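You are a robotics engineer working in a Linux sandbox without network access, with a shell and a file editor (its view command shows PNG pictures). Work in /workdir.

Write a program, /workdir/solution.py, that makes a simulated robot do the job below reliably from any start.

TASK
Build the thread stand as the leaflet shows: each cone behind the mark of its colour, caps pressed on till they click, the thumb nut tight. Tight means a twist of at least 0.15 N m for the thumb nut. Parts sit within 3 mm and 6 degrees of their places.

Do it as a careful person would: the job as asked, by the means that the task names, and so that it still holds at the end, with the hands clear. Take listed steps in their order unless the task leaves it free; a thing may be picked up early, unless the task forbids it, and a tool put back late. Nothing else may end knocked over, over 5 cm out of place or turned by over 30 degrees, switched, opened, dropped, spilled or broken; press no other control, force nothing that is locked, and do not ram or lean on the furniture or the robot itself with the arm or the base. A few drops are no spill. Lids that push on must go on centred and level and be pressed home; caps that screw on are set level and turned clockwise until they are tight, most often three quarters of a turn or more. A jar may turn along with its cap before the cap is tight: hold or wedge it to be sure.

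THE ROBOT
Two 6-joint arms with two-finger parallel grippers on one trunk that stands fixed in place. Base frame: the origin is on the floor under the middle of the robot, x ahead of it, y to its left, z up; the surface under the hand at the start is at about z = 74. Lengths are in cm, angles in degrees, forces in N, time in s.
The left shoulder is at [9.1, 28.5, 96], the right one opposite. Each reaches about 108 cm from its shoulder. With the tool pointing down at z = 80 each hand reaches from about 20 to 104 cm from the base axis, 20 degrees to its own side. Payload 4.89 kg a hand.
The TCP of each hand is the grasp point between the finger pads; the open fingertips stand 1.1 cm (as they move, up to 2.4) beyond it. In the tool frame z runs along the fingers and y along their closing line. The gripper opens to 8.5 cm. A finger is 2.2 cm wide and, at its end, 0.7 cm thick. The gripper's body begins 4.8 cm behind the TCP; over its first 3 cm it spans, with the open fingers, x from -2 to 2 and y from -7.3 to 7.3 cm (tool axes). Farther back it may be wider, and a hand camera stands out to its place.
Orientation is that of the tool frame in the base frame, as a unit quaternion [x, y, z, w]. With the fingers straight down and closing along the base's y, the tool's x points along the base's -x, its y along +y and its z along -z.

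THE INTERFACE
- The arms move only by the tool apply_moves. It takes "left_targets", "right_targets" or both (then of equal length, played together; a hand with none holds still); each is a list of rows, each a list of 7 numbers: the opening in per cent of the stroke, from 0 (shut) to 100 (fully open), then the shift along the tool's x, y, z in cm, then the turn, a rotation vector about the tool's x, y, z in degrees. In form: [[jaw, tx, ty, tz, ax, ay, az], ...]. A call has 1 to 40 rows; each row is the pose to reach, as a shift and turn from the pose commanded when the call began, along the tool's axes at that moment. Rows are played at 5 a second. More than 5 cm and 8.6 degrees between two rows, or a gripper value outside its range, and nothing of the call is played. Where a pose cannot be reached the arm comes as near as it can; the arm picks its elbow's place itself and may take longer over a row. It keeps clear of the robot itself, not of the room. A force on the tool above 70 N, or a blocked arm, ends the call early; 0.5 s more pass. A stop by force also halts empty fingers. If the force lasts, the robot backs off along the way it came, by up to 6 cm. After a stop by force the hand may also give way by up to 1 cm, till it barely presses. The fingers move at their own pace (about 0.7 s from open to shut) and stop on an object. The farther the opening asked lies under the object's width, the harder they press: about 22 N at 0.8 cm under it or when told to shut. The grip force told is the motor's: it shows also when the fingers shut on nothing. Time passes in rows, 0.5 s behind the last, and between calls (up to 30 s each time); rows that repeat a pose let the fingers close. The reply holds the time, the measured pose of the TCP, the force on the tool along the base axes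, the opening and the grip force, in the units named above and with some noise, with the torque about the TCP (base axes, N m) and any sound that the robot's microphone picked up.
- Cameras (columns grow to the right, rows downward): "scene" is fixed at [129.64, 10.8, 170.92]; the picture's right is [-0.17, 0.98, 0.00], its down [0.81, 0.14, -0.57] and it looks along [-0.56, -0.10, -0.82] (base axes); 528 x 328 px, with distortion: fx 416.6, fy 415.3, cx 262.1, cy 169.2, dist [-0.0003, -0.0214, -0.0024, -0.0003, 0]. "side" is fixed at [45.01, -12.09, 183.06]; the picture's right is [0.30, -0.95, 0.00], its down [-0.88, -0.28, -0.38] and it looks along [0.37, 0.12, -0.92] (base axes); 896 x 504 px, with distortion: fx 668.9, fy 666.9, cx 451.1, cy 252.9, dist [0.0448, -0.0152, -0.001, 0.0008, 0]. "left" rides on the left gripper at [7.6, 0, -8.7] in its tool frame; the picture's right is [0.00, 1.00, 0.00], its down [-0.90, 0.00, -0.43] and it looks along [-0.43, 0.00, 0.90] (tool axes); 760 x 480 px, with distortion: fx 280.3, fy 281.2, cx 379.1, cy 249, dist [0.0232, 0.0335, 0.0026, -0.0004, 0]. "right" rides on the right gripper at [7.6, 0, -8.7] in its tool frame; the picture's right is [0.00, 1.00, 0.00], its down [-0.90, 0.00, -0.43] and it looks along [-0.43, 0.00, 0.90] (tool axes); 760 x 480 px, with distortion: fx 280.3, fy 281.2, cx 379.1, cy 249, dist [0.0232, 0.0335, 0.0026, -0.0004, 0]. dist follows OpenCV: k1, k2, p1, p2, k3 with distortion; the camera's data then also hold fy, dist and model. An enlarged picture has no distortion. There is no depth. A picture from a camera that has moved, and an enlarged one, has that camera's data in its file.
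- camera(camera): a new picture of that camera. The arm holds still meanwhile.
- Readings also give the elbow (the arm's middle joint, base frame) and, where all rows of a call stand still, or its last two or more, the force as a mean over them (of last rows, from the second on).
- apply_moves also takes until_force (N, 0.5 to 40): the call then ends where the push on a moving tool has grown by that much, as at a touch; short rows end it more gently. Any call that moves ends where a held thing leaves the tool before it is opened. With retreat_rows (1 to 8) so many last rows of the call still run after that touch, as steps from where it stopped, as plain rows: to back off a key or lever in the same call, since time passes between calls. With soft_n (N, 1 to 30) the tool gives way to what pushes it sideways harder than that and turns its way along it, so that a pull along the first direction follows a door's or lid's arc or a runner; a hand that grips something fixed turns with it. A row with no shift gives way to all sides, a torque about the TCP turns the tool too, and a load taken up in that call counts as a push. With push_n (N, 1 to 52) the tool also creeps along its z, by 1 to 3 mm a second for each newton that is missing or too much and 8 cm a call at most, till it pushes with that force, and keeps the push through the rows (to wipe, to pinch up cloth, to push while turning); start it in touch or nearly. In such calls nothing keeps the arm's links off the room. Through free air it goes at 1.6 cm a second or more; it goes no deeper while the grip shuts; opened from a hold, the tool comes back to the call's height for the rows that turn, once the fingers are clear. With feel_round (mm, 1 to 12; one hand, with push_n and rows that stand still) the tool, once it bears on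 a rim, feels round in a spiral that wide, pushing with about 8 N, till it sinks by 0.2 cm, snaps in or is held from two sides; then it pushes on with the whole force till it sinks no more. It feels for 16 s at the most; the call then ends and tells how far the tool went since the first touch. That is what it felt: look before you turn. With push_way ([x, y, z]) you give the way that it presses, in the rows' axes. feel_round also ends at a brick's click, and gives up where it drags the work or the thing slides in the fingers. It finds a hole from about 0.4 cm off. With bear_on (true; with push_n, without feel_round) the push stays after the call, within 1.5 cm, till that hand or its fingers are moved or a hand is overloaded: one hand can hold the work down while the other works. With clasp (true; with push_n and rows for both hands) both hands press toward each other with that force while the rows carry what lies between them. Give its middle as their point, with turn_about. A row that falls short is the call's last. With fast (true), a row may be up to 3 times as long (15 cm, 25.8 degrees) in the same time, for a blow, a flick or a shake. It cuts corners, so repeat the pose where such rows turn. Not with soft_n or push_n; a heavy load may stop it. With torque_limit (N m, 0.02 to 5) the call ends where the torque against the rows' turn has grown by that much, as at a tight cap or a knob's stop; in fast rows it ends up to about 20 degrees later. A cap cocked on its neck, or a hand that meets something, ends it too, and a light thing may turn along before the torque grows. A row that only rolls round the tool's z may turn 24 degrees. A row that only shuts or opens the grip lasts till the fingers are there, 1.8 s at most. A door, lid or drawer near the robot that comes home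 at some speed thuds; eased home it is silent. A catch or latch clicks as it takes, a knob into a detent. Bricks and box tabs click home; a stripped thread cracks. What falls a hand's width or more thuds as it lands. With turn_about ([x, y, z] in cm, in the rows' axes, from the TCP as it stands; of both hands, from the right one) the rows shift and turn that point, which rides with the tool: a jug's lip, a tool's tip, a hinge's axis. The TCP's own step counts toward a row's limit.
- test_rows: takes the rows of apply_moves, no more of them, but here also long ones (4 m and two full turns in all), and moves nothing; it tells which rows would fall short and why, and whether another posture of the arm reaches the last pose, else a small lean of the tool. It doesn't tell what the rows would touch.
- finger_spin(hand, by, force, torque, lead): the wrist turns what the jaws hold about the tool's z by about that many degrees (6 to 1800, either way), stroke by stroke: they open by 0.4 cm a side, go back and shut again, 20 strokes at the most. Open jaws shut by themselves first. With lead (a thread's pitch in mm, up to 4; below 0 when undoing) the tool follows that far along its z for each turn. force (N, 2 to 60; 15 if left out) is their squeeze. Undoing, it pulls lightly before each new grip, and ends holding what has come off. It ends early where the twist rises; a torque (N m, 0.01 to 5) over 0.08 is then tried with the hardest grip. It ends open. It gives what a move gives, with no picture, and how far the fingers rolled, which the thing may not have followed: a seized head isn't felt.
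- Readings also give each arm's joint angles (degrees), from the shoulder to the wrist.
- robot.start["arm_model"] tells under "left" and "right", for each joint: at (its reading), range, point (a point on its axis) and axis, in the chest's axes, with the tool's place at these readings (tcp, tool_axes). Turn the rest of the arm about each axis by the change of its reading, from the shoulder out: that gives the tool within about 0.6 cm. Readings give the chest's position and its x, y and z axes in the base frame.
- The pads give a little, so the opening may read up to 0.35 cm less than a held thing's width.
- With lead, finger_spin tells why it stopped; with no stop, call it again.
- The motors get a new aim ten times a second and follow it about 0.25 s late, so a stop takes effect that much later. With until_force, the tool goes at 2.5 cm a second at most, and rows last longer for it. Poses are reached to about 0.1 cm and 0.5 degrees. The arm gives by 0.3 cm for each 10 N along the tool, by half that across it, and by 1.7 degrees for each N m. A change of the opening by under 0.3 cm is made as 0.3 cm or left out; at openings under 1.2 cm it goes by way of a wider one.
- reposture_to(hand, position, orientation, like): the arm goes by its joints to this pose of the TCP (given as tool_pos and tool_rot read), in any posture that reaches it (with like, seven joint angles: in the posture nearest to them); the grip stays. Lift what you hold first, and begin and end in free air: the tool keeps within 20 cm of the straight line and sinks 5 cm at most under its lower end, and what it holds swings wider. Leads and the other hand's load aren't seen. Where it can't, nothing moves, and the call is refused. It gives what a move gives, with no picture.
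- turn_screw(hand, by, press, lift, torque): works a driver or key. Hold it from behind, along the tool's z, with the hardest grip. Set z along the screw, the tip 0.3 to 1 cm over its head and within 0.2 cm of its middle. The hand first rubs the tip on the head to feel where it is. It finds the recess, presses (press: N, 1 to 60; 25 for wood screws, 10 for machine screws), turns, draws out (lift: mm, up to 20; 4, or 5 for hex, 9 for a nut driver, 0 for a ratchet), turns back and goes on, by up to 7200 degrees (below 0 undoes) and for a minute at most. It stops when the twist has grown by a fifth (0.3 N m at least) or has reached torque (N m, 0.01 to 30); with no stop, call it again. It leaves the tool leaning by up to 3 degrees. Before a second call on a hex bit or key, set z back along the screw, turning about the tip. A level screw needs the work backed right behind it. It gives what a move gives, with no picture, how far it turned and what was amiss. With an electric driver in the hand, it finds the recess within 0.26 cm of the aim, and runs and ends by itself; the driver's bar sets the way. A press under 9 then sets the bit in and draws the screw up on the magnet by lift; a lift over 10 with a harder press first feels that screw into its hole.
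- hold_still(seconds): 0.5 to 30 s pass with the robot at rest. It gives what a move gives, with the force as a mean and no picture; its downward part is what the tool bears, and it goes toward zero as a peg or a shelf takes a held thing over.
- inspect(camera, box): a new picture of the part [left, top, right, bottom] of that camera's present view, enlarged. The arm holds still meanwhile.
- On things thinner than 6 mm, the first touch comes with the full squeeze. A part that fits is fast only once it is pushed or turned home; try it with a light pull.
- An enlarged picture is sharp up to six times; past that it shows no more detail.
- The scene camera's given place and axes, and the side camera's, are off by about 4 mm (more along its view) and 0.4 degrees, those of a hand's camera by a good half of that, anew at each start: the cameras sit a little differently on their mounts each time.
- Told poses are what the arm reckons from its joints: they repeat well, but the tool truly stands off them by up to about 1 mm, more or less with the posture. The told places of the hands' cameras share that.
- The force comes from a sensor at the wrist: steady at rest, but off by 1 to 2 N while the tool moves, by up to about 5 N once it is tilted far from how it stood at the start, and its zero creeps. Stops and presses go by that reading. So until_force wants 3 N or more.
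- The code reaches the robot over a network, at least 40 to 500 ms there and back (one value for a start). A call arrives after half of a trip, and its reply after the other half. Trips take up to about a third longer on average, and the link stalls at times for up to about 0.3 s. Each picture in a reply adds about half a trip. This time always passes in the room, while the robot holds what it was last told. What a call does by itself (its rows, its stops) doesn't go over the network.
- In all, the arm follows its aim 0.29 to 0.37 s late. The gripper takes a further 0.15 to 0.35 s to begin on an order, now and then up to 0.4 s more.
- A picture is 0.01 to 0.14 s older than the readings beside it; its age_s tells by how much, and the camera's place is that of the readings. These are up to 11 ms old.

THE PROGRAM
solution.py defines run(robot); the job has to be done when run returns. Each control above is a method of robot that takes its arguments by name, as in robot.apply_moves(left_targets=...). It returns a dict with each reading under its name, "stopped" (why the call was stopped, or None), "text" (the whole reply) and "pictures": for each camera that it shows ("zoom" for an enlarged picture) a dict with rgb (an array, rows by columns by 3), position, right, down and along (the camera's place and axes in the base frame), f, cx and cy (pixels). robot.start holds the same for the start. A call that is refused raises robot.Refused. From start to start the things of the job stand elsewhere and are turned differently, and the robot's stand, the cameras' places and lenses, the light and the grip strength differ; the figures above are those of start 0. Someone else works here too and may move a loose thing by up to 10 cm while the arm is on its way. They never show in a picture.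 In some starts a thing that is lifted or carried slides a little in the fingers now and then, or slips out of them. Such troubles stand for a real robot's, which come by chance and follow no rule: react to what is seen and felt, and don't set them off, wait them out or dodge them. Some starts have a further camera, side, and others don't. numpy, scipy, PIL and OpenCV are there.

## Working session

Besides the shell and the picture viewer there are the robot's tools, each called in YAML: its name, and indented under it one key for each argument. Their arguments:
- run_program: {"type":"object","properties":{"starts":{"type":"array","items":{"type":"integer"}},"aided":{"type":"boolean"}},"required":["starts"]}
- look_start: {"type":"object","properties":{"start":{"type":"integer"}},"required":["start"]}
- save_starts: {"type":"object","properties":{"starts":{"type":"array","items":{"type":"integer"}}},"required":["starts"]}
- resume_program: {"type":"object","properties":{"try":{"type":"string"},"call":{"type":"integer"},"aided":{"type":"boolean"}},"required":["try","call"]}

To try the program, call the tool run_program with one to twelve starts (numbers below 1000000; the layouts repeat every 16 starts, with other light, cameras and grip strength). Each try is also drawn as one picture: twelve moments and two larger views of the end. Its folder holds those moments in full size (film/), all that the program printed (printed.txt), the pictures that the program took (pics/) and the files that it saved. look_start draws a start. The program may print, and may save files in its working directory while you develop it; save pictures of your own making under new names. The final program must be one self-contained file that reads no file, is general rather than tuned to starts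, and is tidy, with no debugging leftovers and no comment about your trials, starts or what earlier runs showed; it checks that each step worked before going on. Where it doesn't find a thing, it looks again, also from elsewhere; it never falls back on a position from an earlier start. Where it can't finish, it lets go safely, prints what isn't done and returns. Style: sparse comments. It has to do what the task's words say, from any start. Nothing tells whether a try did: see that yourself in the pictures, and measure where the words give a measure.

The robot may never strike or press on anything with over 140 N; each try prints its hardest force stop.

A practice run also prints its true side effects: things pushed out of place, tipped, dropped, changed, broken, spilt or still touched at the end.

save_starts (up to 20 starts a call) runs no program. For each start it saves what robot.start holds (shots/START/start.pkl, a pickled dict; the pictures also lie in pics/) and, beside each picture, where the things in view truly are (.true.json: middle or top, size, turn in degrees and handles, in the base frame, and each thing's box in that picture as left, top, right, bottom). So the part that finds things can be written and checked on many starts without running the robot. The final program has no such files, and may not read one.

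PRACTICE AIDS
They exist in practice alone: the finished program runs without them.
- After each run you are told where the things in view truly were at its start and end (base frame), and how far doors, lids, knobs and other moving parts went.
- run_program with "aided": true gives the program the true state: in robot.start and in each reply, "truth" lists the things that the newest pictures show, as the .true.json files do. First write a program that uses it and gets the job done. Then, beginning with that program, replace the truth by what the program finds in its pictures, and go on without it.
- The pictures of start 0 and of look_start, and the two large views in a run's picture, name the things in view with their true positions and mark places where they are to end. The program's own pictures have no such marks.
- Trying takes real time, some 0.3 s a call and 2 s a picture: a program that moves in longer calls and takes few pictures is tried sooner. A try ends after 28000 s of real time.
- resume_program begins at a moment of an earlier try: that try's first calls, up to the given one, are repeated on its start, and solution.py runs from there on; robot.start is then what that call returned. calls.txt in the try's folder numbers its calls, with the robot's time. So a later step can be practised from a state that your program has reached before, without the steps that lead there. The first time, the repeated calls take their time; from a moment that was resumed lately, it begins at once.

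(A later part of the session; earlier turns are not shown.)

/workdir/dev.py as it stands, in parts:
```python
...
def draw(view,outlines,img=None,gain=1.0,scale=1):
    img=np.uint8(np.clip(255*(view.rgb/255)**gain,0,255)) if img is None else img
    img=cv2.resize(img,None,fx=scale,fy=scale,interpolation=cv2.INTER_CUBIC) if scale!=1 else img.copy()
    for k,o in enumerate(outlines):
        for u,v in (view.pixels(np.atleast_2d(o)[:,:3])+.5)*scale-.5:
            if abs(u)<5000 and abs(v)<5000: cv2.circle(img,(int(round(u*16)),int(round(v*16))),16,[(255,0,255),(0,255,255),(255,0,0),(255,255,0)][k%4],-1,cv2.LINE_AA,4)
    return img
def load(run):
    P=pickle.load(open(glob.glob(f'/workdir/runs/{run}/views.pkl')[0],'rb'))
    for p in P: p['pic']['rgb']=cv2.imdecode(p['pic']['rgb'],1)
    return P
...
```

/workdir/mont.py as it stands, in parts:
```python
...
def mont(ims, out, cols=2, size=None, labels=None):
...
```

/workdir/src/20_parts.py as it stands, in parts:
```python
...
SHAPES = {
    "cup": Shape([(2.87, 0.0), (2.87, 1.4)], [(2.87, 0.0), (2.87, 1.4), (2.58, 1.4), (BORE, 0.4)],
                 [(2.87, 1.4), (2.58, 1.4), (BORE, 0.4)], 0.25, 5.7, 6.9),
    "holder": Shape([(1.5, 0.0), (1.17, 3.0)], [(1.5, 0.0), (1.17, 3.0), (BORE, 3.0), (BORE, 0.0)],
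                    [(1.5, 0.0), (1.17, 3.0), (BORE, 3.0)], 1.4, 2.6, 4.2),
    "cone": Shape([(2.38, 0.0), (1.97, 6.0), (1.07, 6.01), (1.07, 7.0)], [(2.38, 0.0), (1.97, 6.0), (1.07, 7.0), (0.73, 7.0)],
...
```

```bash
cd /workdir && cat src/50_job.py
```

```text
# ---------------------------------------------------------------- the job

def room(points, columns):
    """How far each point is from the nearest of some upright columns (x, y, radius, top)."""
    x, y, radius, top = np.array(columns, float).T
    points = points[..., None, :]
    beside = np.hypot(points[..., 0] - x, points[..., 1] - y) - radius
    return np.hypot(np.maximum(beside, 0), np.maximum(points[..., 2] - top, 0)).min(-1)


def gripping(spot, heading, width, lean=LEAN):
    """The pose that has the pads' lowest corner at a spot."""
    axes = attitude(heading, lean)
    return spot - axes @ corner(width, lean), axes


def raised(pose, rise):
    return pose[0] + rise * UP, pose[1]


class Bench:
    """What is known of the table, and the ways of looking at it."""

    def __init__(self, robot):
        self.robot = robot
        self.arms = self.left, self.right = Arm(robot, "left"), Arm(robot, "right")
        self.origin = self.yaw = self.colours = self.nut_seat = None
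        self.loose, self.vacated = [], []
        self.stacks = [[] for _ in PIN_PLACES]
        self.uprights = [(SOCKET_BEHIND, 0.0, 1.7, SOCKET_TOP)]
        self.safe_height = CLEAR
        self.lying = {}

    def on_stand(self, x, y, z):
        return at(self.origin + yawed(self.yaw) @ [x, y, 0.0], z)

    def fixed_columns(self):
        columns = [(*self.on_stand(x, y, 0)[:2], radius, top) for x, y, radius, top in self.uprights]
        for y, stack in zip(PIN_PLACES, self.stacks):
            xy = self.on_stand(0, y, 0)[:2]
            columns += [(*xy, 0.3, PIN_TOP)] + [(*xy, radius, SEATS[kind] + height) for kind in stack
                                                for radius, height in SHAPES[kind].columns]
        return columns

    def columns(self):
        return self.fixed_columns() + [(*part.origin[:2], radius, part.origin[2] + height) for part in self.loose
                                       for radius, height in SHAPES[part.kind].columns]

    def clearance(self, pose, gap, spot):
        """The room around the hand, leaving out what stands at the spot where it works."""
        balls = hand_balls(gap)
        others = [column for column in self.columns() if apart(column, spot) > 1.0]
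        return np.min(room(pose[0] + balls[:, :3] @ pose[1].T, others) - balls[:, 3])

    def approach(self, arm, kind, origin):
        """The best heading to hold a round part at this place, with a mark for it; None if there is none."""
        shape, options = SHAPES[kind], []
        for heading in np.arange(-180.0, 180.0, 4.0):
            pose = gripping(origin + shape.grip_height * UP, heading, shape.width)
            above = raised(pose, self.safe_height - origin[2])
            if arm.reaches(*pose) and arm.reaches(*above):
                bearing, stretch, _ = arm.posture(*above)
                clearance = self.clearance(pose, shape.opening, origin)
                if clearance > 0.1:
                    winding = abs(arm.wound(*pose) - bearing - 18.0 * arm.outward)
                    options.append((min(clearance, 1.2) + 0.1 * min(stretch, 5.0) - 0.01 * min(winding, 130.0), heading))
        return max(options, default=None)

    def rise(self, arm, height=None):
        """Lifts the hand straight up till the fingers and what they hold are above a height."""
        height = height or self.safe_height
        lowest = arm.point(corner(arm.gap, angles(arm.axes)[1]))[2]
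        if arm.held:
            lowest = min(lowest, arm.level())
        if lowest < height - 0.3:
            arm.move((arm.pos + (height - lowest) * UP, arm.axes), pace=2.0)

    def park(self, arm):
        home = np.array([54.0, 48.0 * arm.outward, 104.0])
        if np.linalg.norm(arm.pos - home) > 2.0:
            self.rise(arm)
            arm.move((home, attitude(35.0 * arm.outward, 15.0)))

    def call(self, arm):
        self.park(self.right if arm is self.left else self.left)
        self.rise(arm)

    def overlook(self, arm, middle, half, turn=15.0):
        """An enlarged picture of a part of the table, from well above it."""
        self.call(arm)
        arm.opening = STROKE
        eye = at(middle, TABLE + 20.0 + 1.1 * half[0])
        for back in np.arange(0.0, 40.0, 2.0):
            axes = attitude(arm.posture(eye, attitude(0, 0))[0] + turn * arm.outward, 15.0 + back)
            pos = eye - back * at(unit((eye - arm.root)[:2]), 0) - axes @ arm.lens["position"]
            if arm.reaches(pos, axes):
                break
        arm.move((pos, axes))
        return arm.look([at(middle, FLOOR) + [x * half[0], y * half[1], 0] for x in (-1, 1) for y in (-1, 1)], 2.0)

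    def in_sight(self, arm, view, part):
        """Whether the picture shows a part whole, not hidden by the fingers or the stand."""
        shape = SHAPES[part.kind]
        points = part.origin + np.vstack([ring(*row, 6)[:, :3] for row in shape.profile])
        rays = unit(points - view.eye)
        balls = hand_balls(arm.gap)[:-7]
        centres = arm.pos + balls[:, :3] @ arm.axes.T - view.eye
        misses = np.linalg.norm(np.cross(centres[:, None], rays), axis=2) - 0.6 * balls[:, 3:]
        return view.shows(points).all() and misses.min() > 0 and not self.behind_stand(view, part)

    def behind_stand(self, view, part):
        top = part.origin + SHAPES[part.kind].height * UP
        x, y, _ = (part.origin - self.origin) @ yawed(self.yaw)
        return (room(np.linspace(top, view.eye, 60), self.fixed_columns()).min() == 0
                or (x > -4.0 and abs(y) < 15.5) or (x > 9.0 and abs(y) < 25.0))

    def notice(self, arm, view, middle, half):
        """Brings the list of loose parts up to date from a picture."""
        seen = [part for part in find_parts(view, middle[:2] - half, middle[:2] + half)
                if not self.behind_stand(view, part)]
        self.loose = seen + [part for part in self.loose
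                             if not any(apart(part.origin, new.origin) < 2.0 for new in seen)
                             and not (np.all(np.abs(part.origin - middle)[:2] < np.array(half) - 0.5)
                                      and self.in_sight(arm, view, part))]

    def scan(self, arm, middle, half=(11.5, 11.5), turn=15.0):
        self.notice(arm, self.overlook(arm, middle, half, turn), middle, half)

    def locate_stand(self):
        for arm, y in ((self.right, -6.0), (self.left, 8.0), (self.right, -20.0)):
            middle = np.array([84.0, y, DECK])
            view = self.overlook(arm, middle, (14.0, 26.0))
            origin, yaw, quality = find_level(view, np.vstack([MARKS, RIM]), DECK, middle - [16, 34, 0],
                                              middle + [24, 34, 0], np.arange(-20.0, 20.5))
            self.origin, self.yaw = origin, yaw
            self.colours = [colour_name(view.colour(self.on_stand(-3.75, y, DECK) + ring(0.3)[:, :3])) for y in PIN_PLACES]
            if quality > 0.45 and set(self.colours) == set(HUES):
                return
        raise GiveUp("the stand with its four marks was not found")

    def survey(self, turn=15.0):
        for arm in (self.right, self.left):
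            self.scan(arm, self.on_stand(-9.0, 33.0 * arm.outward, FLOOR), (17.0, 19.0), turn)


class Builder(Bench):
    def choose(self, kind, colour, seat):
        """The part to fetch, the arm for it and its heading, and the arm that can set the part in its seat."""
        placers = {arm: self.approach(arm, kind, seat) for arm in self.arms}
        options = []
        for part, picker, placer in itertools.product(self.loose, self.arms, self.arms):
            if part.kind == kind and part.colour == colour and placers[placer]:
                pick = self.approach(picker, kind, part.origin)
                if pick:
                    side = picker.outward * (part.origin[1] + seat[1] - 2 * self.origin[1])
                    options.append((pick[0] + placers[placer][0] + 0.05 * side + 10.0 * (picker is placer),
                                    part, picker, pick[1], placer))
        return max(options, key=lambda option: option[0])[1:] if options else None

    def fetch(self, kind, colour, seat):
        """Gets a part into a hand that can set it in its seat, and gives that arm."""
        looked, surveys = None, 0
        for _ in range(12):
            choice = self.choose(kind, colour, seat)
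            if not choice:
                if surveys == 2:
                    break
                surveys += 1
                self.survey(15.0 + 20.0 * surveys)
                continue
            part, picker, heading, placer = choice
            if looked is None or looked[0] is not picker or apart(looked[1], part.origin) > 3.0:
                self.scan(picker, part.origin)
                looked = picker, part.origin
            elif not self.pick(picker, part, heading):
                looked = None
            elif picker is placer:
                return picker
            else:
                self.hand_over(picker, placer)
        raise Setback(f"no {kind} could be picked up")

    def pick(self, arm, part, heading):
        shape = SHAPES[part.kind]
        pose = gripping(part.origin + shape.grip_height * UP, heading, shape.width)
        arm.opening = shape.opening
        arm.move(raised(pose, self.safe_height - part.origin[2]))
        if arm.probe(raised(pose, shape.height + 1.5 - shape.grip_height)[0] - arm.pos, 4.0):
            return False
        view = arm.look(part.origin + UP * [[0.0], [shape.height]], shape.radius + 1.5)
        seen = [new for new in find_parts(view, part.origin - 4.5, part.origin + 4.5)
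                if (new.kind, new.colour) == (part.kind, part.colour) and apart(new.origin, part.origin) < 1.5]
        if not seen:
            self.loose.remove(part)
            self.scan(arm, part.origin)
            return False
        part.origin, _ = fit_part(view, part.kind, seen[0].origin, (0.2, 0.2, 0.3), (8, 5, 3, 2))
        part.origin[2] = np.clip(part.origin[2], TABLE, FLOOR)
        spot = part.origin + shape.grip_height * UP
        arm.settle(corner(shape.width), at(spot, part.origin[2] + shape.height + 1.0), pose[1], 0.08)
        if arm.probe(spot - arm.point(corner(shape.width)), 4.0) or not arm.take(part):
            return False
        self.loose.remove(part)
        self.vacated.append(part.origin)
        self.rise(arm)
        return True

    def release(self, arm):
        opening = GRIPS[arm.held.kind].opening
        arm.held = None
        arm.grip(opening)
        self.rise(arm)

    def upright(self, arm, heading):
        """Tool axes with this heading that make the held part stand upright."""
        axis = arm.held.axes[:, 2]
        return attitude(heading, np.degrees(np.arctan2(axis[0], -axis[2])))

    def carry(self, arm, goal, axes):
        """Takes the held part, at a safe height and not across the pins, till its origin is over a goal."""
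        self.rise(arm)
        way = [goal]
        start, end = ((point - self.origin) @ yawed(self.yaw) for point in (arm.point(arm.held.origin), goal))
        if arm.held.kind in SHAPES and abs(start[1] - end[1]) > 8.0:
            way[:0] = [self.on_stand(LANE, y, 0.0) for y in (np.clip(start[1], -19.0, 19.0), np.clip(end[1], -19.0, 19.0))
                       if abs(end[1]) < 19.0 or start[1] * end[1] < 0]
        arm.move(*[(at(point, max(goal[2], self.safe_height)) - axes @ arm.held.origin, axes) for point in way], pace=3.0)
        if not arm.holds():
            raise Setback("a part slipped out of the fingers")

    def set_down(self, arm, spot):
        held = arm.held
        self.carry(arm, spot, self.upright(arm, self.approach(arm, held.kind, spot)[1]))
        arm.probe(spot - 0.6 * UP - arm.point(held.origin), 3.0)
        self.loose.append(Part(held.kind, spot, colour=held.colour))
        self.release(arm)

    def hand_over(self, arm, other):
        """Sets the held part down at a free place that the other arm reaches."""
        kind, options = arm.held.kind, []
        for spot in self.vacated:
            ways = [self.approach(a, kind, spot) for a in (arm, other)]
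            if all(ways) and room(spot, self.columns()) > 4.5:
                options.append((ways[0][0] + ways[1][0], spot))
        if not options:
            raise Setback(f"there is no free place to hand over a {kind}")
        self.set_down(arm, max(options, key=lambda option: option[0])[1])

    def sight(self, arm, top, heading, back, finder, attempt):
        """Looks past the held part at the pin or stud that it goes on; gives its top, or None if that isn't seen."""
        self.carry(arm, top - (back + 0.4 * (attempt % 3)) * yawed(heading)[:, 0], self.upright(arm, heading))
        origin, axes = arm.point(arm.held.origin), arm.axes @ arm.held.axes
        outline = placed(GRIPS[arm.held.kind].outline(origin, axes, arm.point(arm.lens["position"])), origin, axes)
        view = arm.look(np.vstack([top + ring(1.2)[:, :3], outline[:, :3]]), 0.7)
        held, share = fit_held(view, arm, MARGINS[attempt % 2])
        seen, found = finder(view, top)
        note("sight", held.origin - arm.held.origin, np.degrees(np.arctan2(held.axes[0, 2], -held.axes[2, 2])), share, seen, found, apart(seen, top))
        if share < 0.25 or found < 0.25 + 0.25 * min(apart(seen, top), 1.0):
            return None
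        arm.held = held
        return seen

    def enter(self, arm, sight, mouth, heading, depth):
        """Aims the held part by sight and pushes it on lightly, till it has gone some way past the mouth."""
        taken = arm.held
        for attempt, shift in enumerate(((0, 0), (0, 0), (0.12, 0), (-0.12, 0), (0, 0.12), (0, -0.12))):
            arm.held = taken
            seen = sight(attempt)
            if seen is not None:
                aim = seen + yawed(heading) @ at(shift, 0.0)
                arm.settle(arm.held.origin, aim + 0.6 * UP, self.upright(arm, heading))
                arm.heard = ""
                arm.probe(-(depth + 0.85) * UP, 9.0 if depth > 0.5 else 5.0, 0.25)
                note("entered", attempt, arm.point(arm.held.origin) - seen)
                if arm.level() < mouth[2] - depth:
                    return aim
        raise Setback(f"the {arm.held.kind} did not go on")

    def lower(self, arm, seat, within):
        """Slides the held part down to its seat; tells whether it got there."""
        for force in (5.0, 9.0, 14.0):
            arm.probe(seat - 0.4 * UP - arm.point(arm.held.origin), force)
            note("seated", arm.held.kind, arm.point(arm.held.origin) - seat)
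            if arm.level() < seat[2] + within:
                return True
            if not arm.holds():
                break
        return False

    def sits(self, arm, kind, seat, within=0.4):
        """Whether a picture shows the part in its seat."""
        shape = SHAPES[kind]
        origin, found = find_seated(arm.look(seat + UP * [[0.0], [shape.height]], shape.radius + 1.0), kind, seat)
        note("sits", kind, origin - seat, found)
        return found > 0.3 and origin[2] < seat[2] + within

    def press_home(self, arm):
        """Pushes the held cap down, easing any sideways load, till it clicks."""
        rest, pushed = arm.force, np.zeros(3)
        for _ in range(12):
            load = arm.force - rest
            if "snap" in arm.heard or load[2] > 52.0:
                break
            step = at(np.clip(0.012 * load[:2], -0.1, 0.1), -0.45)
            if arm.nudge(step):
                return "snap" in arm.heard
            pushed += step
        arm.nudge(-pushed * np.clip((arm.force - rest)[2] / 15.0 / max(-pushed[2], 0.1), 0.0, 1.0))
        return "snap" in arm.heard

    def thread_on(self, kind, index):
        seat = self.on_stand(0, PIN_PLACES[index], SEATS[kind])
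        arm = self.fetch(kind, self.colours[index] if kind == "cone" else None, seat)
        heading = self.approach(arm, kind, seat)[1]
        top, back = at(seat, PIN_TOP), 1.3 * SHAPES[kind].radius + 0.7 + 0.2 * SHAPES[kind].height
        sight = functools.partial(self.sight, arm, top, heading, back, find_pin)
        seat = at(self.enter(arm, sight, top, heading, 0.55), seat[2])
        felt = self.lower(arm, seat, 0.7 if kind == "cap" else 0.4)
        if kind == "cap":
            felt = self.press_home(arm)
            note("click", felt, arm.point(arm.held.origin) - seat)
        self.release(arm)
        if not self.sits(arm, kind, seat) and not felt:
            raise GiveUp(f"a {kind} did not get down to its seat")
        self.stacks[index].append(kind)
```

```bash
cd /workdir && cat src/60_top.py; cat log_tail.py full.py sab.py drops.py dev.py ed.py
```

```text
class Finisher(Builder):
    def locate(self, kind, outline, level):
        """Finds the mast or the guide where it lies; gives its origin and its turn."""
        guess = self.lying.get(kind, self.on_stand(-18.0, 0.0, level))
        for shift in ((0, 0), (-5, 0), (0, 12), (0, -12), (8, 0)):
            middle = guess + at(shift, 0.0)
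            arm = self.right if middle[1] < 15.0 else self.left
            view = self.overlook(arm, middle, (12.0, 21.0), 10.0)
            origin, yaw, quality = find_level(view, outline, level, middle - [20, 28, 0], middle + [20, 28, 0],
                                              np.arange(0.0, 360.0, 2.0))
            note("locate", kind, origin, yaw, quality)
            if quality > 0.55:
                self.lying[kind] = origin + yawed(yaw) @ outline[:, :3].mean(0)
                return origin, yaw
        raise Setback(f"the {kind} was not found")

    def best_grip(self, leans, poses):
        """The arm and the lean with the most reach to spare in all the poses that go with a lean."""
        def spare(option):
            arm, lean = option
            return min(min(arm.posture(*pose)[1], 4.0 + arm.posture(*pose)[2]) for pose in poses(lean))

        return max(itertools.product(self.arms, leans), key=spare)

    def pick_lying(self, arm, part, outline, yaw, spot, turn, lean):
        """Grips a lying part at a spot in its own frame, with the heading turned against its x axis."""
        grip = GRIPS[part.kind]
        self.call(arm)
        arm.opening = grip.opening
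        pose = gripping(part.origin + yawed(yaw) @ spot, yaw + turn, grip.width, lean)
        arm.move((arm.pos, pose[1]), raised(pose, 8.0))
        if arm.probe(raised(pose, 4.0)[0] - arm.pos, 4.0):
            raise Setback("something is in the way of the hand")
        view = arm.look(placed(outline, part.origin, yawed(yaw))[:, :3], 2.0)
        origin, yaw, found = find_near(view, outline, part.origin, yaw, ((3.0, 0.1), (3.0, 0.1), (0, 1)), (0.2, 0.2, 0.1, 1.0))
        note("take", origin, yaw, found)
        if found < 0.5 or apart(origin, part.origin) > 1.5:
            raise Setback(f"the {part.kind} is no longer in its place")
        goal = origin + yawed(yaw) @ spot
        arm.settle(corner(grip.width, lean), goal + 2.0 * UP, attitude(yaw + turn, lean))
        if (arm.probe(goal - arm.point(corner(grip.width, lean)), 4.0)
                or not arm.take(Part(part.kind, origin, yawed(yaw) @ part.axes))):
            raise Setback(f"the {part.kind} could not be gripped")
        arm.move((arm.pos + 3.0 * UP, arm.axes), pace=1.0)

    def sight_socket(self, arm, socket, attempt):
        """Looks along the held mast at the socket; gives the socket's mouth, or None if that isn't seen."""
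        hover = (2.5, 4.5, 3.5)[attempt % 3]
        self.rise(arm, SOCKET_TOP + 1.0)
        axes = self.upright(arm, 180.0 + self.yaw)
        arm.move((socket + hover * UP - axes @ arm.held.origin, axes), pace=2.0)
        held, share = fit_held(arm.look(), arm, MARGINS[attempt % 2])
        if share < 0.5:
            return None
        arm.held = held
        view = arm.look([socket, socket + (hover + 2.5) * UP], 1.5)
        arm.held, _ = fit_held(view, arm)
        socket, _, quality = find_level(view, SOCKET, SOCKET_TOP, socket - 3.0, socket + 3.0, [self.yaw], 0.04)
        note("socket", socket, quality)
        return socket if quality > 0.45 else None

    def fit_mast(self):
        origin, yaw = self.locate("mast", MAST, FLOOR + 0.6)
        socket, spot = self.on_stand(SOCKET_BEHIND, 0.0, SOCKET_TOP), np.array([12.8, 0.0, -0.45])
        arm, lean = self.best_grip([45.0], lambda lean: (
            gripping(origin + yawed(yaw) @ spot + 8.0 * UP, yaw + 180.0, 1.2, lean),
            gripping(at(socket, CLEAR + 12.8), self.yaw + 180.0, 1.2, lean - 90.0)))
        mast = Part("mast", origin, np.array([[0.0, 0, 1], [0, -1, 0], [1, 0, 0]]))
        self.pick_lying(arm, mast, MAST, yaw, spot, 180.0, lean)
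        arm.convey(at(arm.pos, CLEAR + 13.0), arm.axes)
        axes = self.upright(arm, 180.0 + self.yaw)
        arm.convey(self.on_stand(-12.0, 0.0, CLEAR + 1.0) - axes @ arm.held.origin, axes)
        self.carry(arm, socket, axes)
        mouth = self.enter(arm, functools.partial(self.sight_socket, arm, socket), socket, 180.0 + self.yaw, 0.7)
        if not self.lower(arm, at(mouth, SEATS["mast"]), 0.4) and arm.level() > SEATS["mast"] + 1.2:
            raise Setback("the mast sticks in its socket")
        arm.held = None
        arm.grip(3.0)
        arm.move((arm.pos - 7.0 * arm.axes[:, 2], arm.axes), pace=2.0)
        self.uprights.append((SOCKET_BEHIND, 0.0, 0.9, STUD_TOP))
        self.safe_height = STUD_TOP + 2.0

    def fit_guide(self):
        origin, yaw = self.locate("guide", GUIDE, FLOOR)
        top, spot = self.on_stand(SOCKET_BEHIND, 0.0, STUD_TOP), np.array([0.0, 0.0, 0.25])
        arm, lean = self.best_grip(np.arange(24.0, 41.0, 2.0), lambda lean: (
            gripping(origin + 8.0 * UP, yaw, 2.2, lean), gripping(top + 2.0 * UP, self.yaw, 2.2, lean)))
        bearing = arm.posture(*gripping(top, self.yaw, 2.2, lean))[0]
        heading = bearing + arm.outward * max(arm.outward * (self.yaw - bearing), 0.0)
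        while arm.posture(*gripping(top, heading, 2.2, lean))[2] < 1.5:
            heading += 0.5 * arm.outward
        note("guide grip", arm.side, lean, heading, self.yaw)
        self.pick_lying(arm, Part("guide", origin), GUIDE_MIDDLE, yaw, spot, 0.0, lean)
        self.vacated.append(origin - 3.0 * yawed(yaw)[:, 0])
        arm.convey(arm.pos + 5.0 * UP, arm.axes)
        axes = self.upright(arm, heading + 4.0 * arm.outward)
        arm.convey(self.on_stand(-20.0, 0.0, self.safe_height) - axes @ arm.held.origin, axes)
        sight = functools.partial(self.sight, arm, top, heading, 2.8, functools.partial(find_stud, TENON, self.yaw))
        mouth = self.enter(arm, sight, top, heading, 1.75)
        if not self.lower(arm, at(mouth, SEATS["guide"]), 0.3) and arm.level() > SEATS["guide"] + 0.75:
            raise Setback("the guide sticks on the mast")
        self.release(arm)
        self.uprights += [(0.0, y, 1.0, SEATS["guide"] + 1.3) for y in np.arange(-12.5, 13.0)]

    def set_nut(self):
        seat = self.on_stand(SOCKET_BEHIND - 0.3, 0.0, SEATS["nut"])
        arm = self.fetch("nut", None, seat + 0.7 * UP)
        heading, top = self.approach(arm, "nut", seat + 0.7 * UP)[1], at(seat, STUD_TOP)
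        sight = functools.partial(self.sight, arm, top, heading, 3.4, functools.partial(find_stud, CROWN, self.yaw))
        mouth = self.enter(arm, sight, top, heading, 0.3)
        self.release(arm)
        self.nut_seat = at(mouth, seat[2])

    def tighten_nut(self):
        """Runs the nut down in strokes about the stud, the camera under the hand, as the wrist turns farthest so."""
        shape, spot = SHAPES["nut"], self.nut_seat + 0.4 * UP

        def pose(heading, rise=0.0):
            return gripping(spot + rise * UP, heading, shape.width, -42.0)

        def wind(end):
            start = angles(arm.axes)[0] % 360.0
            arm.move(*[pose(heading) for heading in np.linspace(start, end, int(abs(end - start) / 7.5) + 2)[1:]])

        ranges = {arm: [h for h in self.yaw + np.arange(105.0, 256.0) if arm.reaches(*pose(h, 2.0))] for arm in self.arms}
        arm = max(ranges, key=lambda arm: len(ranges[arm]))
        if len(ranges[arm]) < 50:
            raise GiveUp("the nut is out of reach")
        low, high = ranges[arm][0], ranges[arm][-1]
        middle = (low + high) / 2
        self.call(arm)
        arm.opening = shape.opening
        arm.move(pose(middle, 5.0))
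        if arm.probe(-5.0 * UP, 5.0):
            raise Setback("something is in the way at the nut")
        twist, turned, firm = 0.0, 0.0, 0
        for stroke in itertools.count():
            testing = twist > TIGHT / 2
            wind(middle + 20.0 if testing else high)
            rest = arm.twist(spot) if testing else None
            arm.grip(0.0)
            if abs(arm.gap - shape.width) > 0.35:
                raise GiveUp("the nut is no longer on the stud")
            # On a tight nut the twist swells and sinks as the pads slip over its flats.
            for turn in [5.0] * 8 if testing else [high - low - 7.0 * (stroke % 4)]:
                arm.swing(spot, -turn)
                twist, turned = arm.twist(spot), turned + turn
                if testing and twist - rest > TIGHT + 0.04:
                    break
            # The sensor's zero depends on the pose, so it is read again with the fingers open.
            arm.grip(shape.opening)
            twist -= arm.twist(spot)
            note("twist", stroke, testing, twist)
            if testing and twist > TIGHT:
                firm += 1
                if firm >= 2 and self.sits(arm, "nut", self.nut_seat, 0.25):
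                    return
            if firm == 6 or turned > 15 * 360.0:
                raise GiveUp("the nut does not get down tight")


class Job(Finisher):
    def steps(self):
        stacking = [(f"the {kind} on pin {index + 1}", functools.partial(self.thread_on, kind, index))
                    for kind in ("cup", "holder", "cone", "cap") for index in (0, 3, 1, 2)]
        return [("finding the parts", self.prepare), *stacking, ("the mast", self.fit_mast),
                ("the thread guide", self.fit_guide), ("the thumb nut", self.set_nut),
                ("tightening the thumb nut", self.tighten_nut)]

    def prepare(self):
        for arm in self.arms:
            arm.calibrate()
        for arm in self.arms:
            self.park(arm)
        self.locate_stand()
        self.survey()

    def put_back(self, arm):
        """Returns the held part to where it was taken, by the way that it came."""
        self.rise(arm)
        pos, axes = arm.route[0]
        arm.move(*(arm.route[:0:-1] or [(at(pos, arm.pos[2]), axes)]), pace=3.0)
        arm.probe(pos - 0.5 * UP - arm.pos, 4.0)
        self.release(arm)

    def let_go(self):
        for arm in self.arms:
            if arm.holds():
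                self.put_back(arm)
            arm.held = None
            if arm.pos[2] < self.safe_height + 1.0:
                arm.grip(max(arm.opening, arm.gap + 1.2))
            self.park(arm)

    def attempt(self, step):
        for count in range(5):
            try:
                if count:
                    self.let_go()
                    self.locate_stand()
                    self.survey()
                return step()
            except Setback as setback:
                print(f"Trying again: {setback}.")
                note("SETBACK", setback)
        raise GiveUp("five attempts failed")


def run(robot):
    job = Job(robot)
    steps = job.steps()
    try:
        while steps:
            note("=====", steps[0][0])
            job.attempt(steps[0][1])
            steps.pop(0)
            checkpoint(job, str(len(steps)))
    except (GiveUp, robot.Refused) as reason:
        print(f"Stopped: {reason}. Not done: {', '.join(name for name, _ in steps)}.")
    try:
        job.let_go()
    except (Setback, robot.Refused) as reason:
        print(f"The hands are not clear: {reason}.")
    if not steps:
        print("The thread stand is built.")


import pickle as _pk
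_LOG=open('log.txt','w'); _PICS=[]
np.set_printoptions(precision=2,suppress=True,linewidth=200)
def note(*a):
    _LOG.write(' '.join(('%.2f'%x if isinstance(x,float) else str(x)) for x in a)+'\n'); _LOG.flush()
_read=Arm.read
def _rd(self,reply):
    _read(self,reply)
    import sys as _s
    f=_s._getframe(1); names=[]
    while f and len(names)<4:
        if f.f_code.co_name not in ('send','follow'): names.append(f.f_code.co_name)
        f=f.f_back
    extra=[l[:160] for l in reply['text'].split('\n') if not l.startswith(('left_','right_','chest','clock','left joints','right joints'))]
    extra=[('TOUCH' if 'changed by as much' in l else l) for l in extra]
    note('  .',reply['clock'],self.side[0],'<'.join(names[:3]),self.pos,np.round(angles(self.axes),1),'g',self.gap,'F',np.round(self.force,1),'T',reply[self.side+'_wrist_torque'][2],'q7',reply[self.side+'_joint angles'][6],*extra)
Arm.read=_rd
_look=Arm.look
def _lk(self,*a,**k):
    import sys as _s
    v=_look(self,*a,**k)
    who=_s._getframe(1).f_code.co_name
    note('  PIC',len(_PICS),self.side,who)
    _PICS.append(dict(who=who,side=self.side,pos=self.pos,axes=self.axes,gap=self.gap,mount=self.mount.copy(),pic=v.picture,held=self.held and Part(self.held.kind,self.held.origin.copy(),self.held.axes.copy(),self.held.colour)))
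    T=self.robot.last.get('truth'); _PICS[-1]['truth']=T; _PICS[-1]['call']=self.robot.n
    if T and self.held:
        T=T['things'] if isinstance(T,dict) else T
        h=self.held; ax=self.axes@h.axes
        c=self.point(h.origin)+ax@({'mast':[0,0,9.85],'guide':[-2.35,0,.7]}.get(h.kind) or [0,0,SHAPES[h.kind].height/2])
        t=min(T,key=lambda t:np.linalg.norm(np.array(t['centre'])-c))
        note('TRUE',h.kind,t['name'].split()[-1],(np.array(t['centre'])-c)@yawed(angles(self.axes)[0]),t['tilt'],'believed tilt',float(np.degrees(np.arccos(min(1,ax[2,2])))))
    return v
Arm.look=_lk
_vi=View.__init__
def _v(self,picture,*a,**k):
    _vi(self,picture,*a,**k); self.picture=picture
View.__init__=_v
def dump():
    out=[]
    for p in _PICS:
        q=dict(p); q['pic']={k:(v if k!='rgb' else cv2.imencode('.jpg',v,[1,95])[1]) for k,v in p['pic'].items()}
        if q['held'] is not None and not isinstance(q['held'],(tuple,np.ndarray)): q['held']=dict(vars(q['held']))
        out.append(q)
    _pk.dump(out,open('views.pkl','wb'))
class Counted:
    def __init__(s,r,n=0): s.r=r; s.n=n; s.start=r.start; s.Refused=r.Refused
    def __getattr__(s,k):
        f=getattr(s.r,k)
        def g(**kw):
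            s.n+=1; s.last=f(**kw); return s.last
        return g
def _plain(o):
    if isinstance(o,Part): return ('__part',o.kind,o.origin,o.axes,o.colour)
    if isinstance(o,list): return [_plain(x) for x in o]
    return o
def _rich(o):
    if isinstance(o,tuple) and len(o) and isinstance(o[0],str) and o[0]=='__part': return Part(*o[1:])
    if isinstance(o,list): return [_rich(x) for x in o]
    return o
def checkpoint(job,name):
    st={k:_plain(v) for k,v in vars(job).items() if k not in('robot','arms','left','right')}
    arms=[{k:_plain(v) for k,v in vars(a).items() if k not in('robot','reply')} for a in job.arms]
    for a in arms: a['lens']=dict(a['lens'],rgb=None)
    _pk.dump((st,arms,job.robot.n),open(f'ck_{name}.pkl','wb')); note('CHECKPOINT',name,job.robot.n)
def restore(robot,blob,cls):
    import base64
    st,arms,n=_pk.loads(base64.b64decode(blob)); robot=Counted(robot,n)
    job=cls.__new__(cls); vars(job).update({k:_rich(v) for k,v in st.items()}); job.robot=robot; job.arms=[]
    for d in arms:
        a=Arm.__new__(Arm); vars(a).update({k:_rich(v) for k,v in d.items()}); a.robot=robot; a.lens['rgb']=np.zeros((480,760,3),np.uint8); job.arms.append(a)
    job.arms=job.left,job.right=tuple(job.arms)
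    return job
def guarded(f):
    def run(robot):
        import traceback
        try: f(robot)
        except Exception: print(traceback.format_exc()[-700:]); note(traceback.format_exc())
        dump()
    return run
_run=run
@guarded
def run(robot): _run(Counted(robot))

import random as _rnd
_send=Arm.send
_SAB={'p':0.0,'n':0}
def _sd(self,rows,**o):
    import sys as _s
    f=_s._getframe(1); names=[]
    while f: names.append(f.f_code.co_name); f=f.f_back
    if self.held and self.held.kind in SHAPES and 'carry' in names and 'rise' not in names and 'sight' in names and len(rows)>5 and _rnd.random()<_SAB['p'] and _SAB['n']>0:
        _SAB['n']-=1; k=_rnd.randrange(0,len(rows)-2); g=GRIPS[self.held.kind]
        rows=[[r[0] if i<k else g.width+.6,*r[1:]] for i,r in enumerate(rows[:k+5])]
        _send(self,rows,**o); note('SABOTAGE',self.held.kind,self.held.colour,self.point(self.held.origin))
        _send(self,[[self.opening,0,0,0,0,0,0]]*2)
        return 'the held thing left the tool'
    return _send(self,rows,**o)
Arm.send=_sd
@guarded
def run(robot):
    job=Job(Counted(robot)); job.prepare(); _rnd.seed(int(job.origin[1]*1000)); _SAB.update(p=1,n=99)
    cols=list(range(4)); _rnd.shuffle(cols)
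    for kind in ('cup','holder','cone','cap','holder','cone','cap','cup','nut','cone'):
        index=cols.pop() if kind=='cone' else _rnd.randrange(4)
        seat=job.on_stand(0,PIN_PLACES[index],SEATS[kind] if kind!='nut' else SEATS['cap'])
        arm=None
        try:
            job.vacated_before=len(job.vacated)
            arm=job.fetch(kind,job.colours[index] if kind=='cone' else None,seat)
            job.sight(arm,at(seat,PIN_TOP),job.approach(arm,kind,seat)[1],4.,find_pin,0)
        except Setback as e: note('SETBACK',e)
        if not arm or not arm.held: continue
        if arm.holds(): job.put_back(arm); continue
        p=arm.point(arm.held.origin); colour=arm.held.colour; arm.held=None
        job.overlook(arm,at(p,FLOOR),(13.,13.)); _PICS[-1].update(drop=(kind,colour,p),stand=(job.origin,job.yaw))
        T=_PICS[-1]['truth']; T=T['things'] if isinstance(T,dict) else T
        T=[t for t in T if t['name'].split()[-1]==kind and (not colour or colour in t['name'])]
        if T:
            t=min(T,key=lambda t:apart(t['centre'],p)); note('LANDED',kind,(p-job.origin)@yawed(job.yaw),(np.array(t['centre'])-job.origin)@yawed(job.yaw),t['tilt'],t['foot_top_z'])
    job.let_go()
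import pickle, json, glob, sys, time
import numpy as np, cv2
from scipy.spatial.transform import Rotation
from mont import mont
np.set_printoptions(precision=3,suppress=True,linewidth=200)
for f in sorted(glob.glob('/workdir/src/[0-8]*.py')): exec(compile(open(f).read(),f,'exec'))
def draw(view,outlines,img=None,gain=1.0,scale=1):
    img=np.uint8(np.clip(255*(view.rgb/255)**gain,0,255)) if img is None else img
    img=cv2.resize(img,None,fx=scale,fy=scale,interpolation=cv2.INTER_CUBIC) if scale!=1 else img.copy()
    for k,o in enumerate(outlines):
        for u,v in (view.pixels(np.atleast_2d(o)[:,:3])+.5)*scale-.5:
            if abs(u)<5000 and abs(v)<5000: cv2.circle(img,(int(round(u*16)),int(round(v*16))),16,[(255,0,255),(0,255,255),(255,0,0),(255,255,0)][k%4],-1,cv2.LINE_AA,4)
    return img
def load(run):
    P=pickle.load(open(glob.glob(f'/workdir/runs/{run}/views.pkl')[0],'rb'))
    for p in P: p['pic']['rgb']=cv2.imdecode(p['pic']['rgb'],1)
    return P
def vw(p): return View(p['pic'],p['mount'])
def truth(s):
    t=json.load(open(f'/workdir/shots/{s%16}/pics/000_scene.true.json'))['things']
    for c in ('right','left','side'):
        for a in json.load(open(f'/workdir/shots/{s%16}/pics/000_{c}.true.json'))['things']:
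            if not any(a['centre']==b['centre'] for b in t): t.append(a)
    return t
def note(*a): print(*a)
class FakeArm:
    point=Arm.point; covers=Arm.covers; local=Arm.local
    def __init__(s,p):
        s.pos,s.axes,s.gap=p['pos'],p['axes'],p['gap']; h=p['held']
        s.held=Part(h['kind'],h['origin'],h['axes'],h['colour']) if h else None
def sub(f,a,b,n=1):
    f='/workdir/src/'+f if '/' not in f else f
    s=open(f).read(); assert a in s,(f,a); open(f,'w').write(s.replace(a,b,n))
def cut(f,a,b,new):
    f='/workdir/src/'+f if '/' not in f else f
    s=open(f).read(); i=s.index(a); j=s.index(b,i) if b else len(s); open(f,'w').write(s[:i]+new+s[j:])
```

```bash
cd /workdir && cat mont.py; cat > dv.py <<'EOF'
from dev import *
D=pickle.load(open('drops.pkl','rb'))
print(len(D), D[0][2].keys())
def things(p):
    T=p['truth']; return T['things'] if isinstance(T,dict) else T
if __name__=='__main__':
    print(things(D[0][2])[0])
    for i,(s,k,p) in enumerate(D):
        kind,colour,pos=p['drop']
        T=[t for t in things(p) if t['name'].split()[-1] in SHAPES and (t['tilt']>4)]
        print(i,s,kind,colour,np.round(pos,1),[(t['name'].split()[-1],np.round(t['centre'],1).tolist(),t['tilt']) for t in T])
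EOF
python3 dv.py
```

```text
import sys, pickle, numpy as np
from PIL import Image, ImageDraw
def mont(ims, out, cols=2, size=None, labels=None):
    ims=[Image.fromarray(i) if isinstance(i,np.ndarray) else i for i in ims]
    if size: ims=[i.resize((int(i.width*size),int(i.height*size)),Image.LANCZOS) for i in ims]
    w=max(i.width for i in ims); h=max(i.height for i in ims)
    W=Image.new('RGB',(w*cols,h*((len(ims)+cols-1)//cols)))
    for k,i in enumerate(ims):
        W.paste(i,((k%cols)*w,(k//cols)*h))
        if labels: ImageDraw.Draw(W).text(((k%cols)*w+3,(k//cols)*h+3),str(labels[k]),fill=(255,0,255))
    W.save(out)
if __name__=='__main__':
    mont([Image.open(f).convert('RGB') for f in sys.argv[4:]],sys.argv[1],int(sys.argv[2]),float(sys.argv[3]),[f.split('/')[-1] for f in sys.argv[4:]])
36 dict_keys(['who', 'side', 'pos', 'axes', 'gap', 'mount', 'pic', 'held', 'truth', 'call', 'drop', 'stand'])
{'name': 'thread stand base', 'centre': [89.0, -6.0, 79.1], 'size': [31.0, 11.8, 10.2], 'yaw': -90.0, 'tilt': 0, 'foot_top_z': [74.0, 84.1]}
0 200 cup None [ 83.3 -17.3  86.6] [('cup', [81.1, -20.9, 75.6], 19)]
1 200 holder None [83.5  5.8 86.5] [('holder', [79.3, 10.5, 75.3], 96), ('cup', [81.1, -20.9, 75.6], 19)]
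2 200 cone yellow [ 72.  -29.8  86.6] [('holder', [79.3, 10.5, 75.3], 96), ('cone', [80.3, -27.6, 76.6], 95), ('cup', [81.1, -20.9, 75.6], 19)]
3 200 holder None [80.9 -1.8 86.5] [('holder', [79.3, 10.5, 75.3], 96), ('cone', [80.3, -27.6, 76.6], 95), ('holder', [87.6, 13.1, 75.3], 96), ('cup', [81.1, -20.9, 75.6], 19)]
4 200 cone blue [73.5 33.9 86.6] [('holder', [79.3, 10.5, 75.3], 96), ('cone', [80.3, -27.6, 76.6], 95), ('holder', [87.6, 13.1, 75.3], 96), ('cup', [81.1, -20.9, 75.6], 19), ('cone', [72.2, 28.2, 76.6], 95)]
5 200 cap None [81.   1.9 86.7] [('holder', [78.9, 10.4, 75.3], 97), ('cone', [80.3, -27.6, 76.6], 95), ('holder', [89.1, 13.1, 75.3], 96), ('cup', [81.1, -20.9, 75.6], 19), ('cone', [72.2, 28.2, 76.6], 95), ('cap', [86.7, 18.0, 75.6], 112)]
6 200 nut None [70.8 28.4 86.7] [('holder', [78.9, 10.4, 75.3], 97), ('cone', [80.3, -27.6, 76.6], 95), ('holder', [89.1, 13.1, 75.3], 96), ('cup', [81.1, -20.9, 75.6], 19), ('cone', [72.5, 27.7, 76.6], 95), ('cap', [86.7, 18.0, 75.6], 112)]
7 200 cone green [ 81.9 -27.2  86.6] [('holder', [78.9, 10.4, 75.3], 97), ('cone', [80.3, -27.6, 76.6], 95), ('holder', [89.1, 13.1, 75.3], 96), ('cone', [90.6, -28.6, 76.6], 95), ('cup', [81.1, -20.9, 75.6], 19), ('cone', [72.5, 27.7, 76.6], 95), ('cap', [86.7, 18.0, 75.6], 112)]
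8 201 cup None [83.5 -1.9 86.6] []
9 201 cone green [ 81.2 -25.6  86.7] []
10 201 cap None [ 80.7 -22.3  86.6] []
11 201 cone yellow [ 66.8 -13.3  86.5] [('cone', [67.2, -21.7, 76.9], 84)]
12 201 cap None [80.8 10.2 86.5] [('cone', [67.2, -21.7, 76.9], 84)]
13 201 cup None [83.5 -1.8 86.5] [('cone', [67.2, -21.7, 76.9], 84)]
14 201 nut None [80.8  4.1 86.6] [('cone', [67.2, -21.7, 76.9], 84)]
15 201 cone red [83.5 -1.8 86.6] [('cup', [80.2, 1.0, 76.7], 45), ('cone', [67.2, -21.7, 76.9], 84), ('cone', [75.8, -2.6, 77.6], 91)]
16 204 cup None [ 85.  -14.3  86.6] []
17 204 holder None [87.3  6.2 86.6] []
18 204 cone blue [ 87.7 -16.6  86.3] []
19 204 cap None [84.6 13.4 86.6] []
20 204 holder None [ 84.9 -16.9  86.6] []
21 204 cone green [ 85.1 -19.5  86.6] []
22 204 cap None [ 84.9 -16.7  86.5] []
23 204 cup None [ 85.  -14.3  86.6] []
24 204 nut None [87.4  6.1 86.7] []
25 204 cone yellow [ 71.1 -31.6  86.6] []
26 205 cup None [79.3 -7.8 86.5] [('cup', [80.1, -18.2, 75.9], 13)]
27 205 holder None [79.5 17.9 86.6] [('cup', [80.1, -18.2, 75.9], 13)]
28 205 cone red [79.5 15.4 86.6] [('cone', [75.8, 20.5, 76.2], 95), ('cup', [80.1, -18.2, 75.9], 13)]
29 205 cap None [ 79.2 -17.9  86.6] [('cone', [75.8, 20.5, 76.2], 95), ('cup', [80.1, -18.2, 75.9], 13)]
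30 205 holder None [82.  -7.8 86.6] [('cone', [75.8, 20.5, 76.2], 95), ('cup', [78.3, -18.6, 75.8], 15), ('holder', [81.1, -13.0, 75.3], 96)]
31 205 cone yellow [ 73.7 -26.2  86.5] [('cone', [78.4, -25.8, 78.6], 35), ('cone', [75.8, 20.5, 76.2], 95), ('cup', [78.3, -18.6, 75.8], 15), ('holder', [81.1, -13.0, 75.3], 96)]
32 205 cap None [79.5 -0.3 86.6] [('cone', [81.5, -25.1, 76.6], 95), ('cone', [75.8, 20.5, 76.2], 95), ('cup', [78.1, -18.5, 75.8], 15), ('holder', [81.2, -13.1, 75.3], 96)]
33 205 cup None [82.  -0.2 86.7] [('cone', [81.5, -25.1, 76.6], 95), ('cone', [75.8, 20.5, 76.2], 95), ('cup', [78.1, 0.0, 76.0], 9), ('cup', [78.1, -18.5, 75.8], 15), ('holder', [81.2, -13.1, 75.3], 96)]
34 205 nut None [82.1 15.4 86.7] [('cone', [81.5, -25.1, 76.6], 95), ('cone', [75.8, 20.5, 76.2], 95), ('cup', [78.1, 0.0, 76.0], 10), ('cup', [78.1, -18.5, 75.8], 15), ('holder', [81.2, -13.1, 75.3], 96)]
35 205 cone blue [75.1 40.1 86.6] [('cone', [81.5, -25.1, 76.6], 95), ('cone', [75.8, 20.5, 76.2], 95), ('cup', [78.1, 0.0, 76.0], 10), ('cup', [78.1, -18.5, 75.8], 15), ('holder', [81.2, -13.1, 75.3], 96)]
```

```bash
cd /workdir && cat > dv2.py <<'EOF'
from dv import *
ims=[draw(vw(D[i][2]),[],gain=.8) for i in (0,1,5,7,11,15,31,34)]
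mont(ims,'o.png',2,1.0,[0,1,5,7,11,15,31,34])
for i in (7,11,15,31): print([t for t in things(D[i][2]) if t['tilt']>4][:2])
EOF
python3 dv2.py | cut -c1-700
```

```text
36 dict_keys(['who', 'side', 'pos', 'axes', 'gap', 'mount', 'pic', 'held', 'truth', 'call', 'drop', 'stand'])
[{'name': 'cone holder', 'centre': [78.9, 10.4, 75.3], 'size': [3.0, 2.9, 3.0], 'yaw': -164.0, 'tilt': 97, 'foot_top_z': [73.3, 77.3]}, {'name': 'yellow overlocker cone', 'centre': [80.3, -27.6, 76.6], 'size': [4.8, 4.8, 7.0], 'yaw': 89.0, 'tilt': 95, 'foot_top_z': [72.9, 80.2]}]
[{'name': 'yellow overlocker cone', 'centre': [67.2, -21.7, 76.9], 'size': [4.8, 4.8, 7.0], 'yaw': 9.0, 'tilt': 84, 'foot_top_z': [73.2, 80.6]}, {'name': 'square mast', 'centre': [66.0, -7.9, 75.0], 'size': [1.2, 1.2, 19.7], 'yaw': 39.0, 'tilt': 90, 'foot_top_z': [74.4, 75.6]}]
[{'name': 'cone cup', 'centre': [80.2, 1.0, 76.7], 'size': [5.8, 5.8, 1.4], 'yaw': -95.0, 'tilt': 45, 'foot_top_z': [73.6, 79.9]}, {'name': 'yellow overlocker cone', 'centre': [67.2, -21.7, 76.9], 'size': [4.8, 4.8, 7.0], 'yaw': 9.0, 'tilt': 84, 'foot_top_z': [73.2, 80.6]}]
[{'name': 'yellow overlocker cone', 'centre': [78.4, -25.8, 78.6], 'size': [4.8, 4.8, 7.0], 'yaw': -112.0, 'tilt': 35, 'foot_top_z': [73.8, 83.4]}, {'name': 'red overlocker cone', 'centre': [75.8, 20.5, 76.2], 'size': [4.8, 4.8, 7.0], 'yaw': -49.0, 'tilt': 95, 'foot_top_z': [72.6, 79.8]}]
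```

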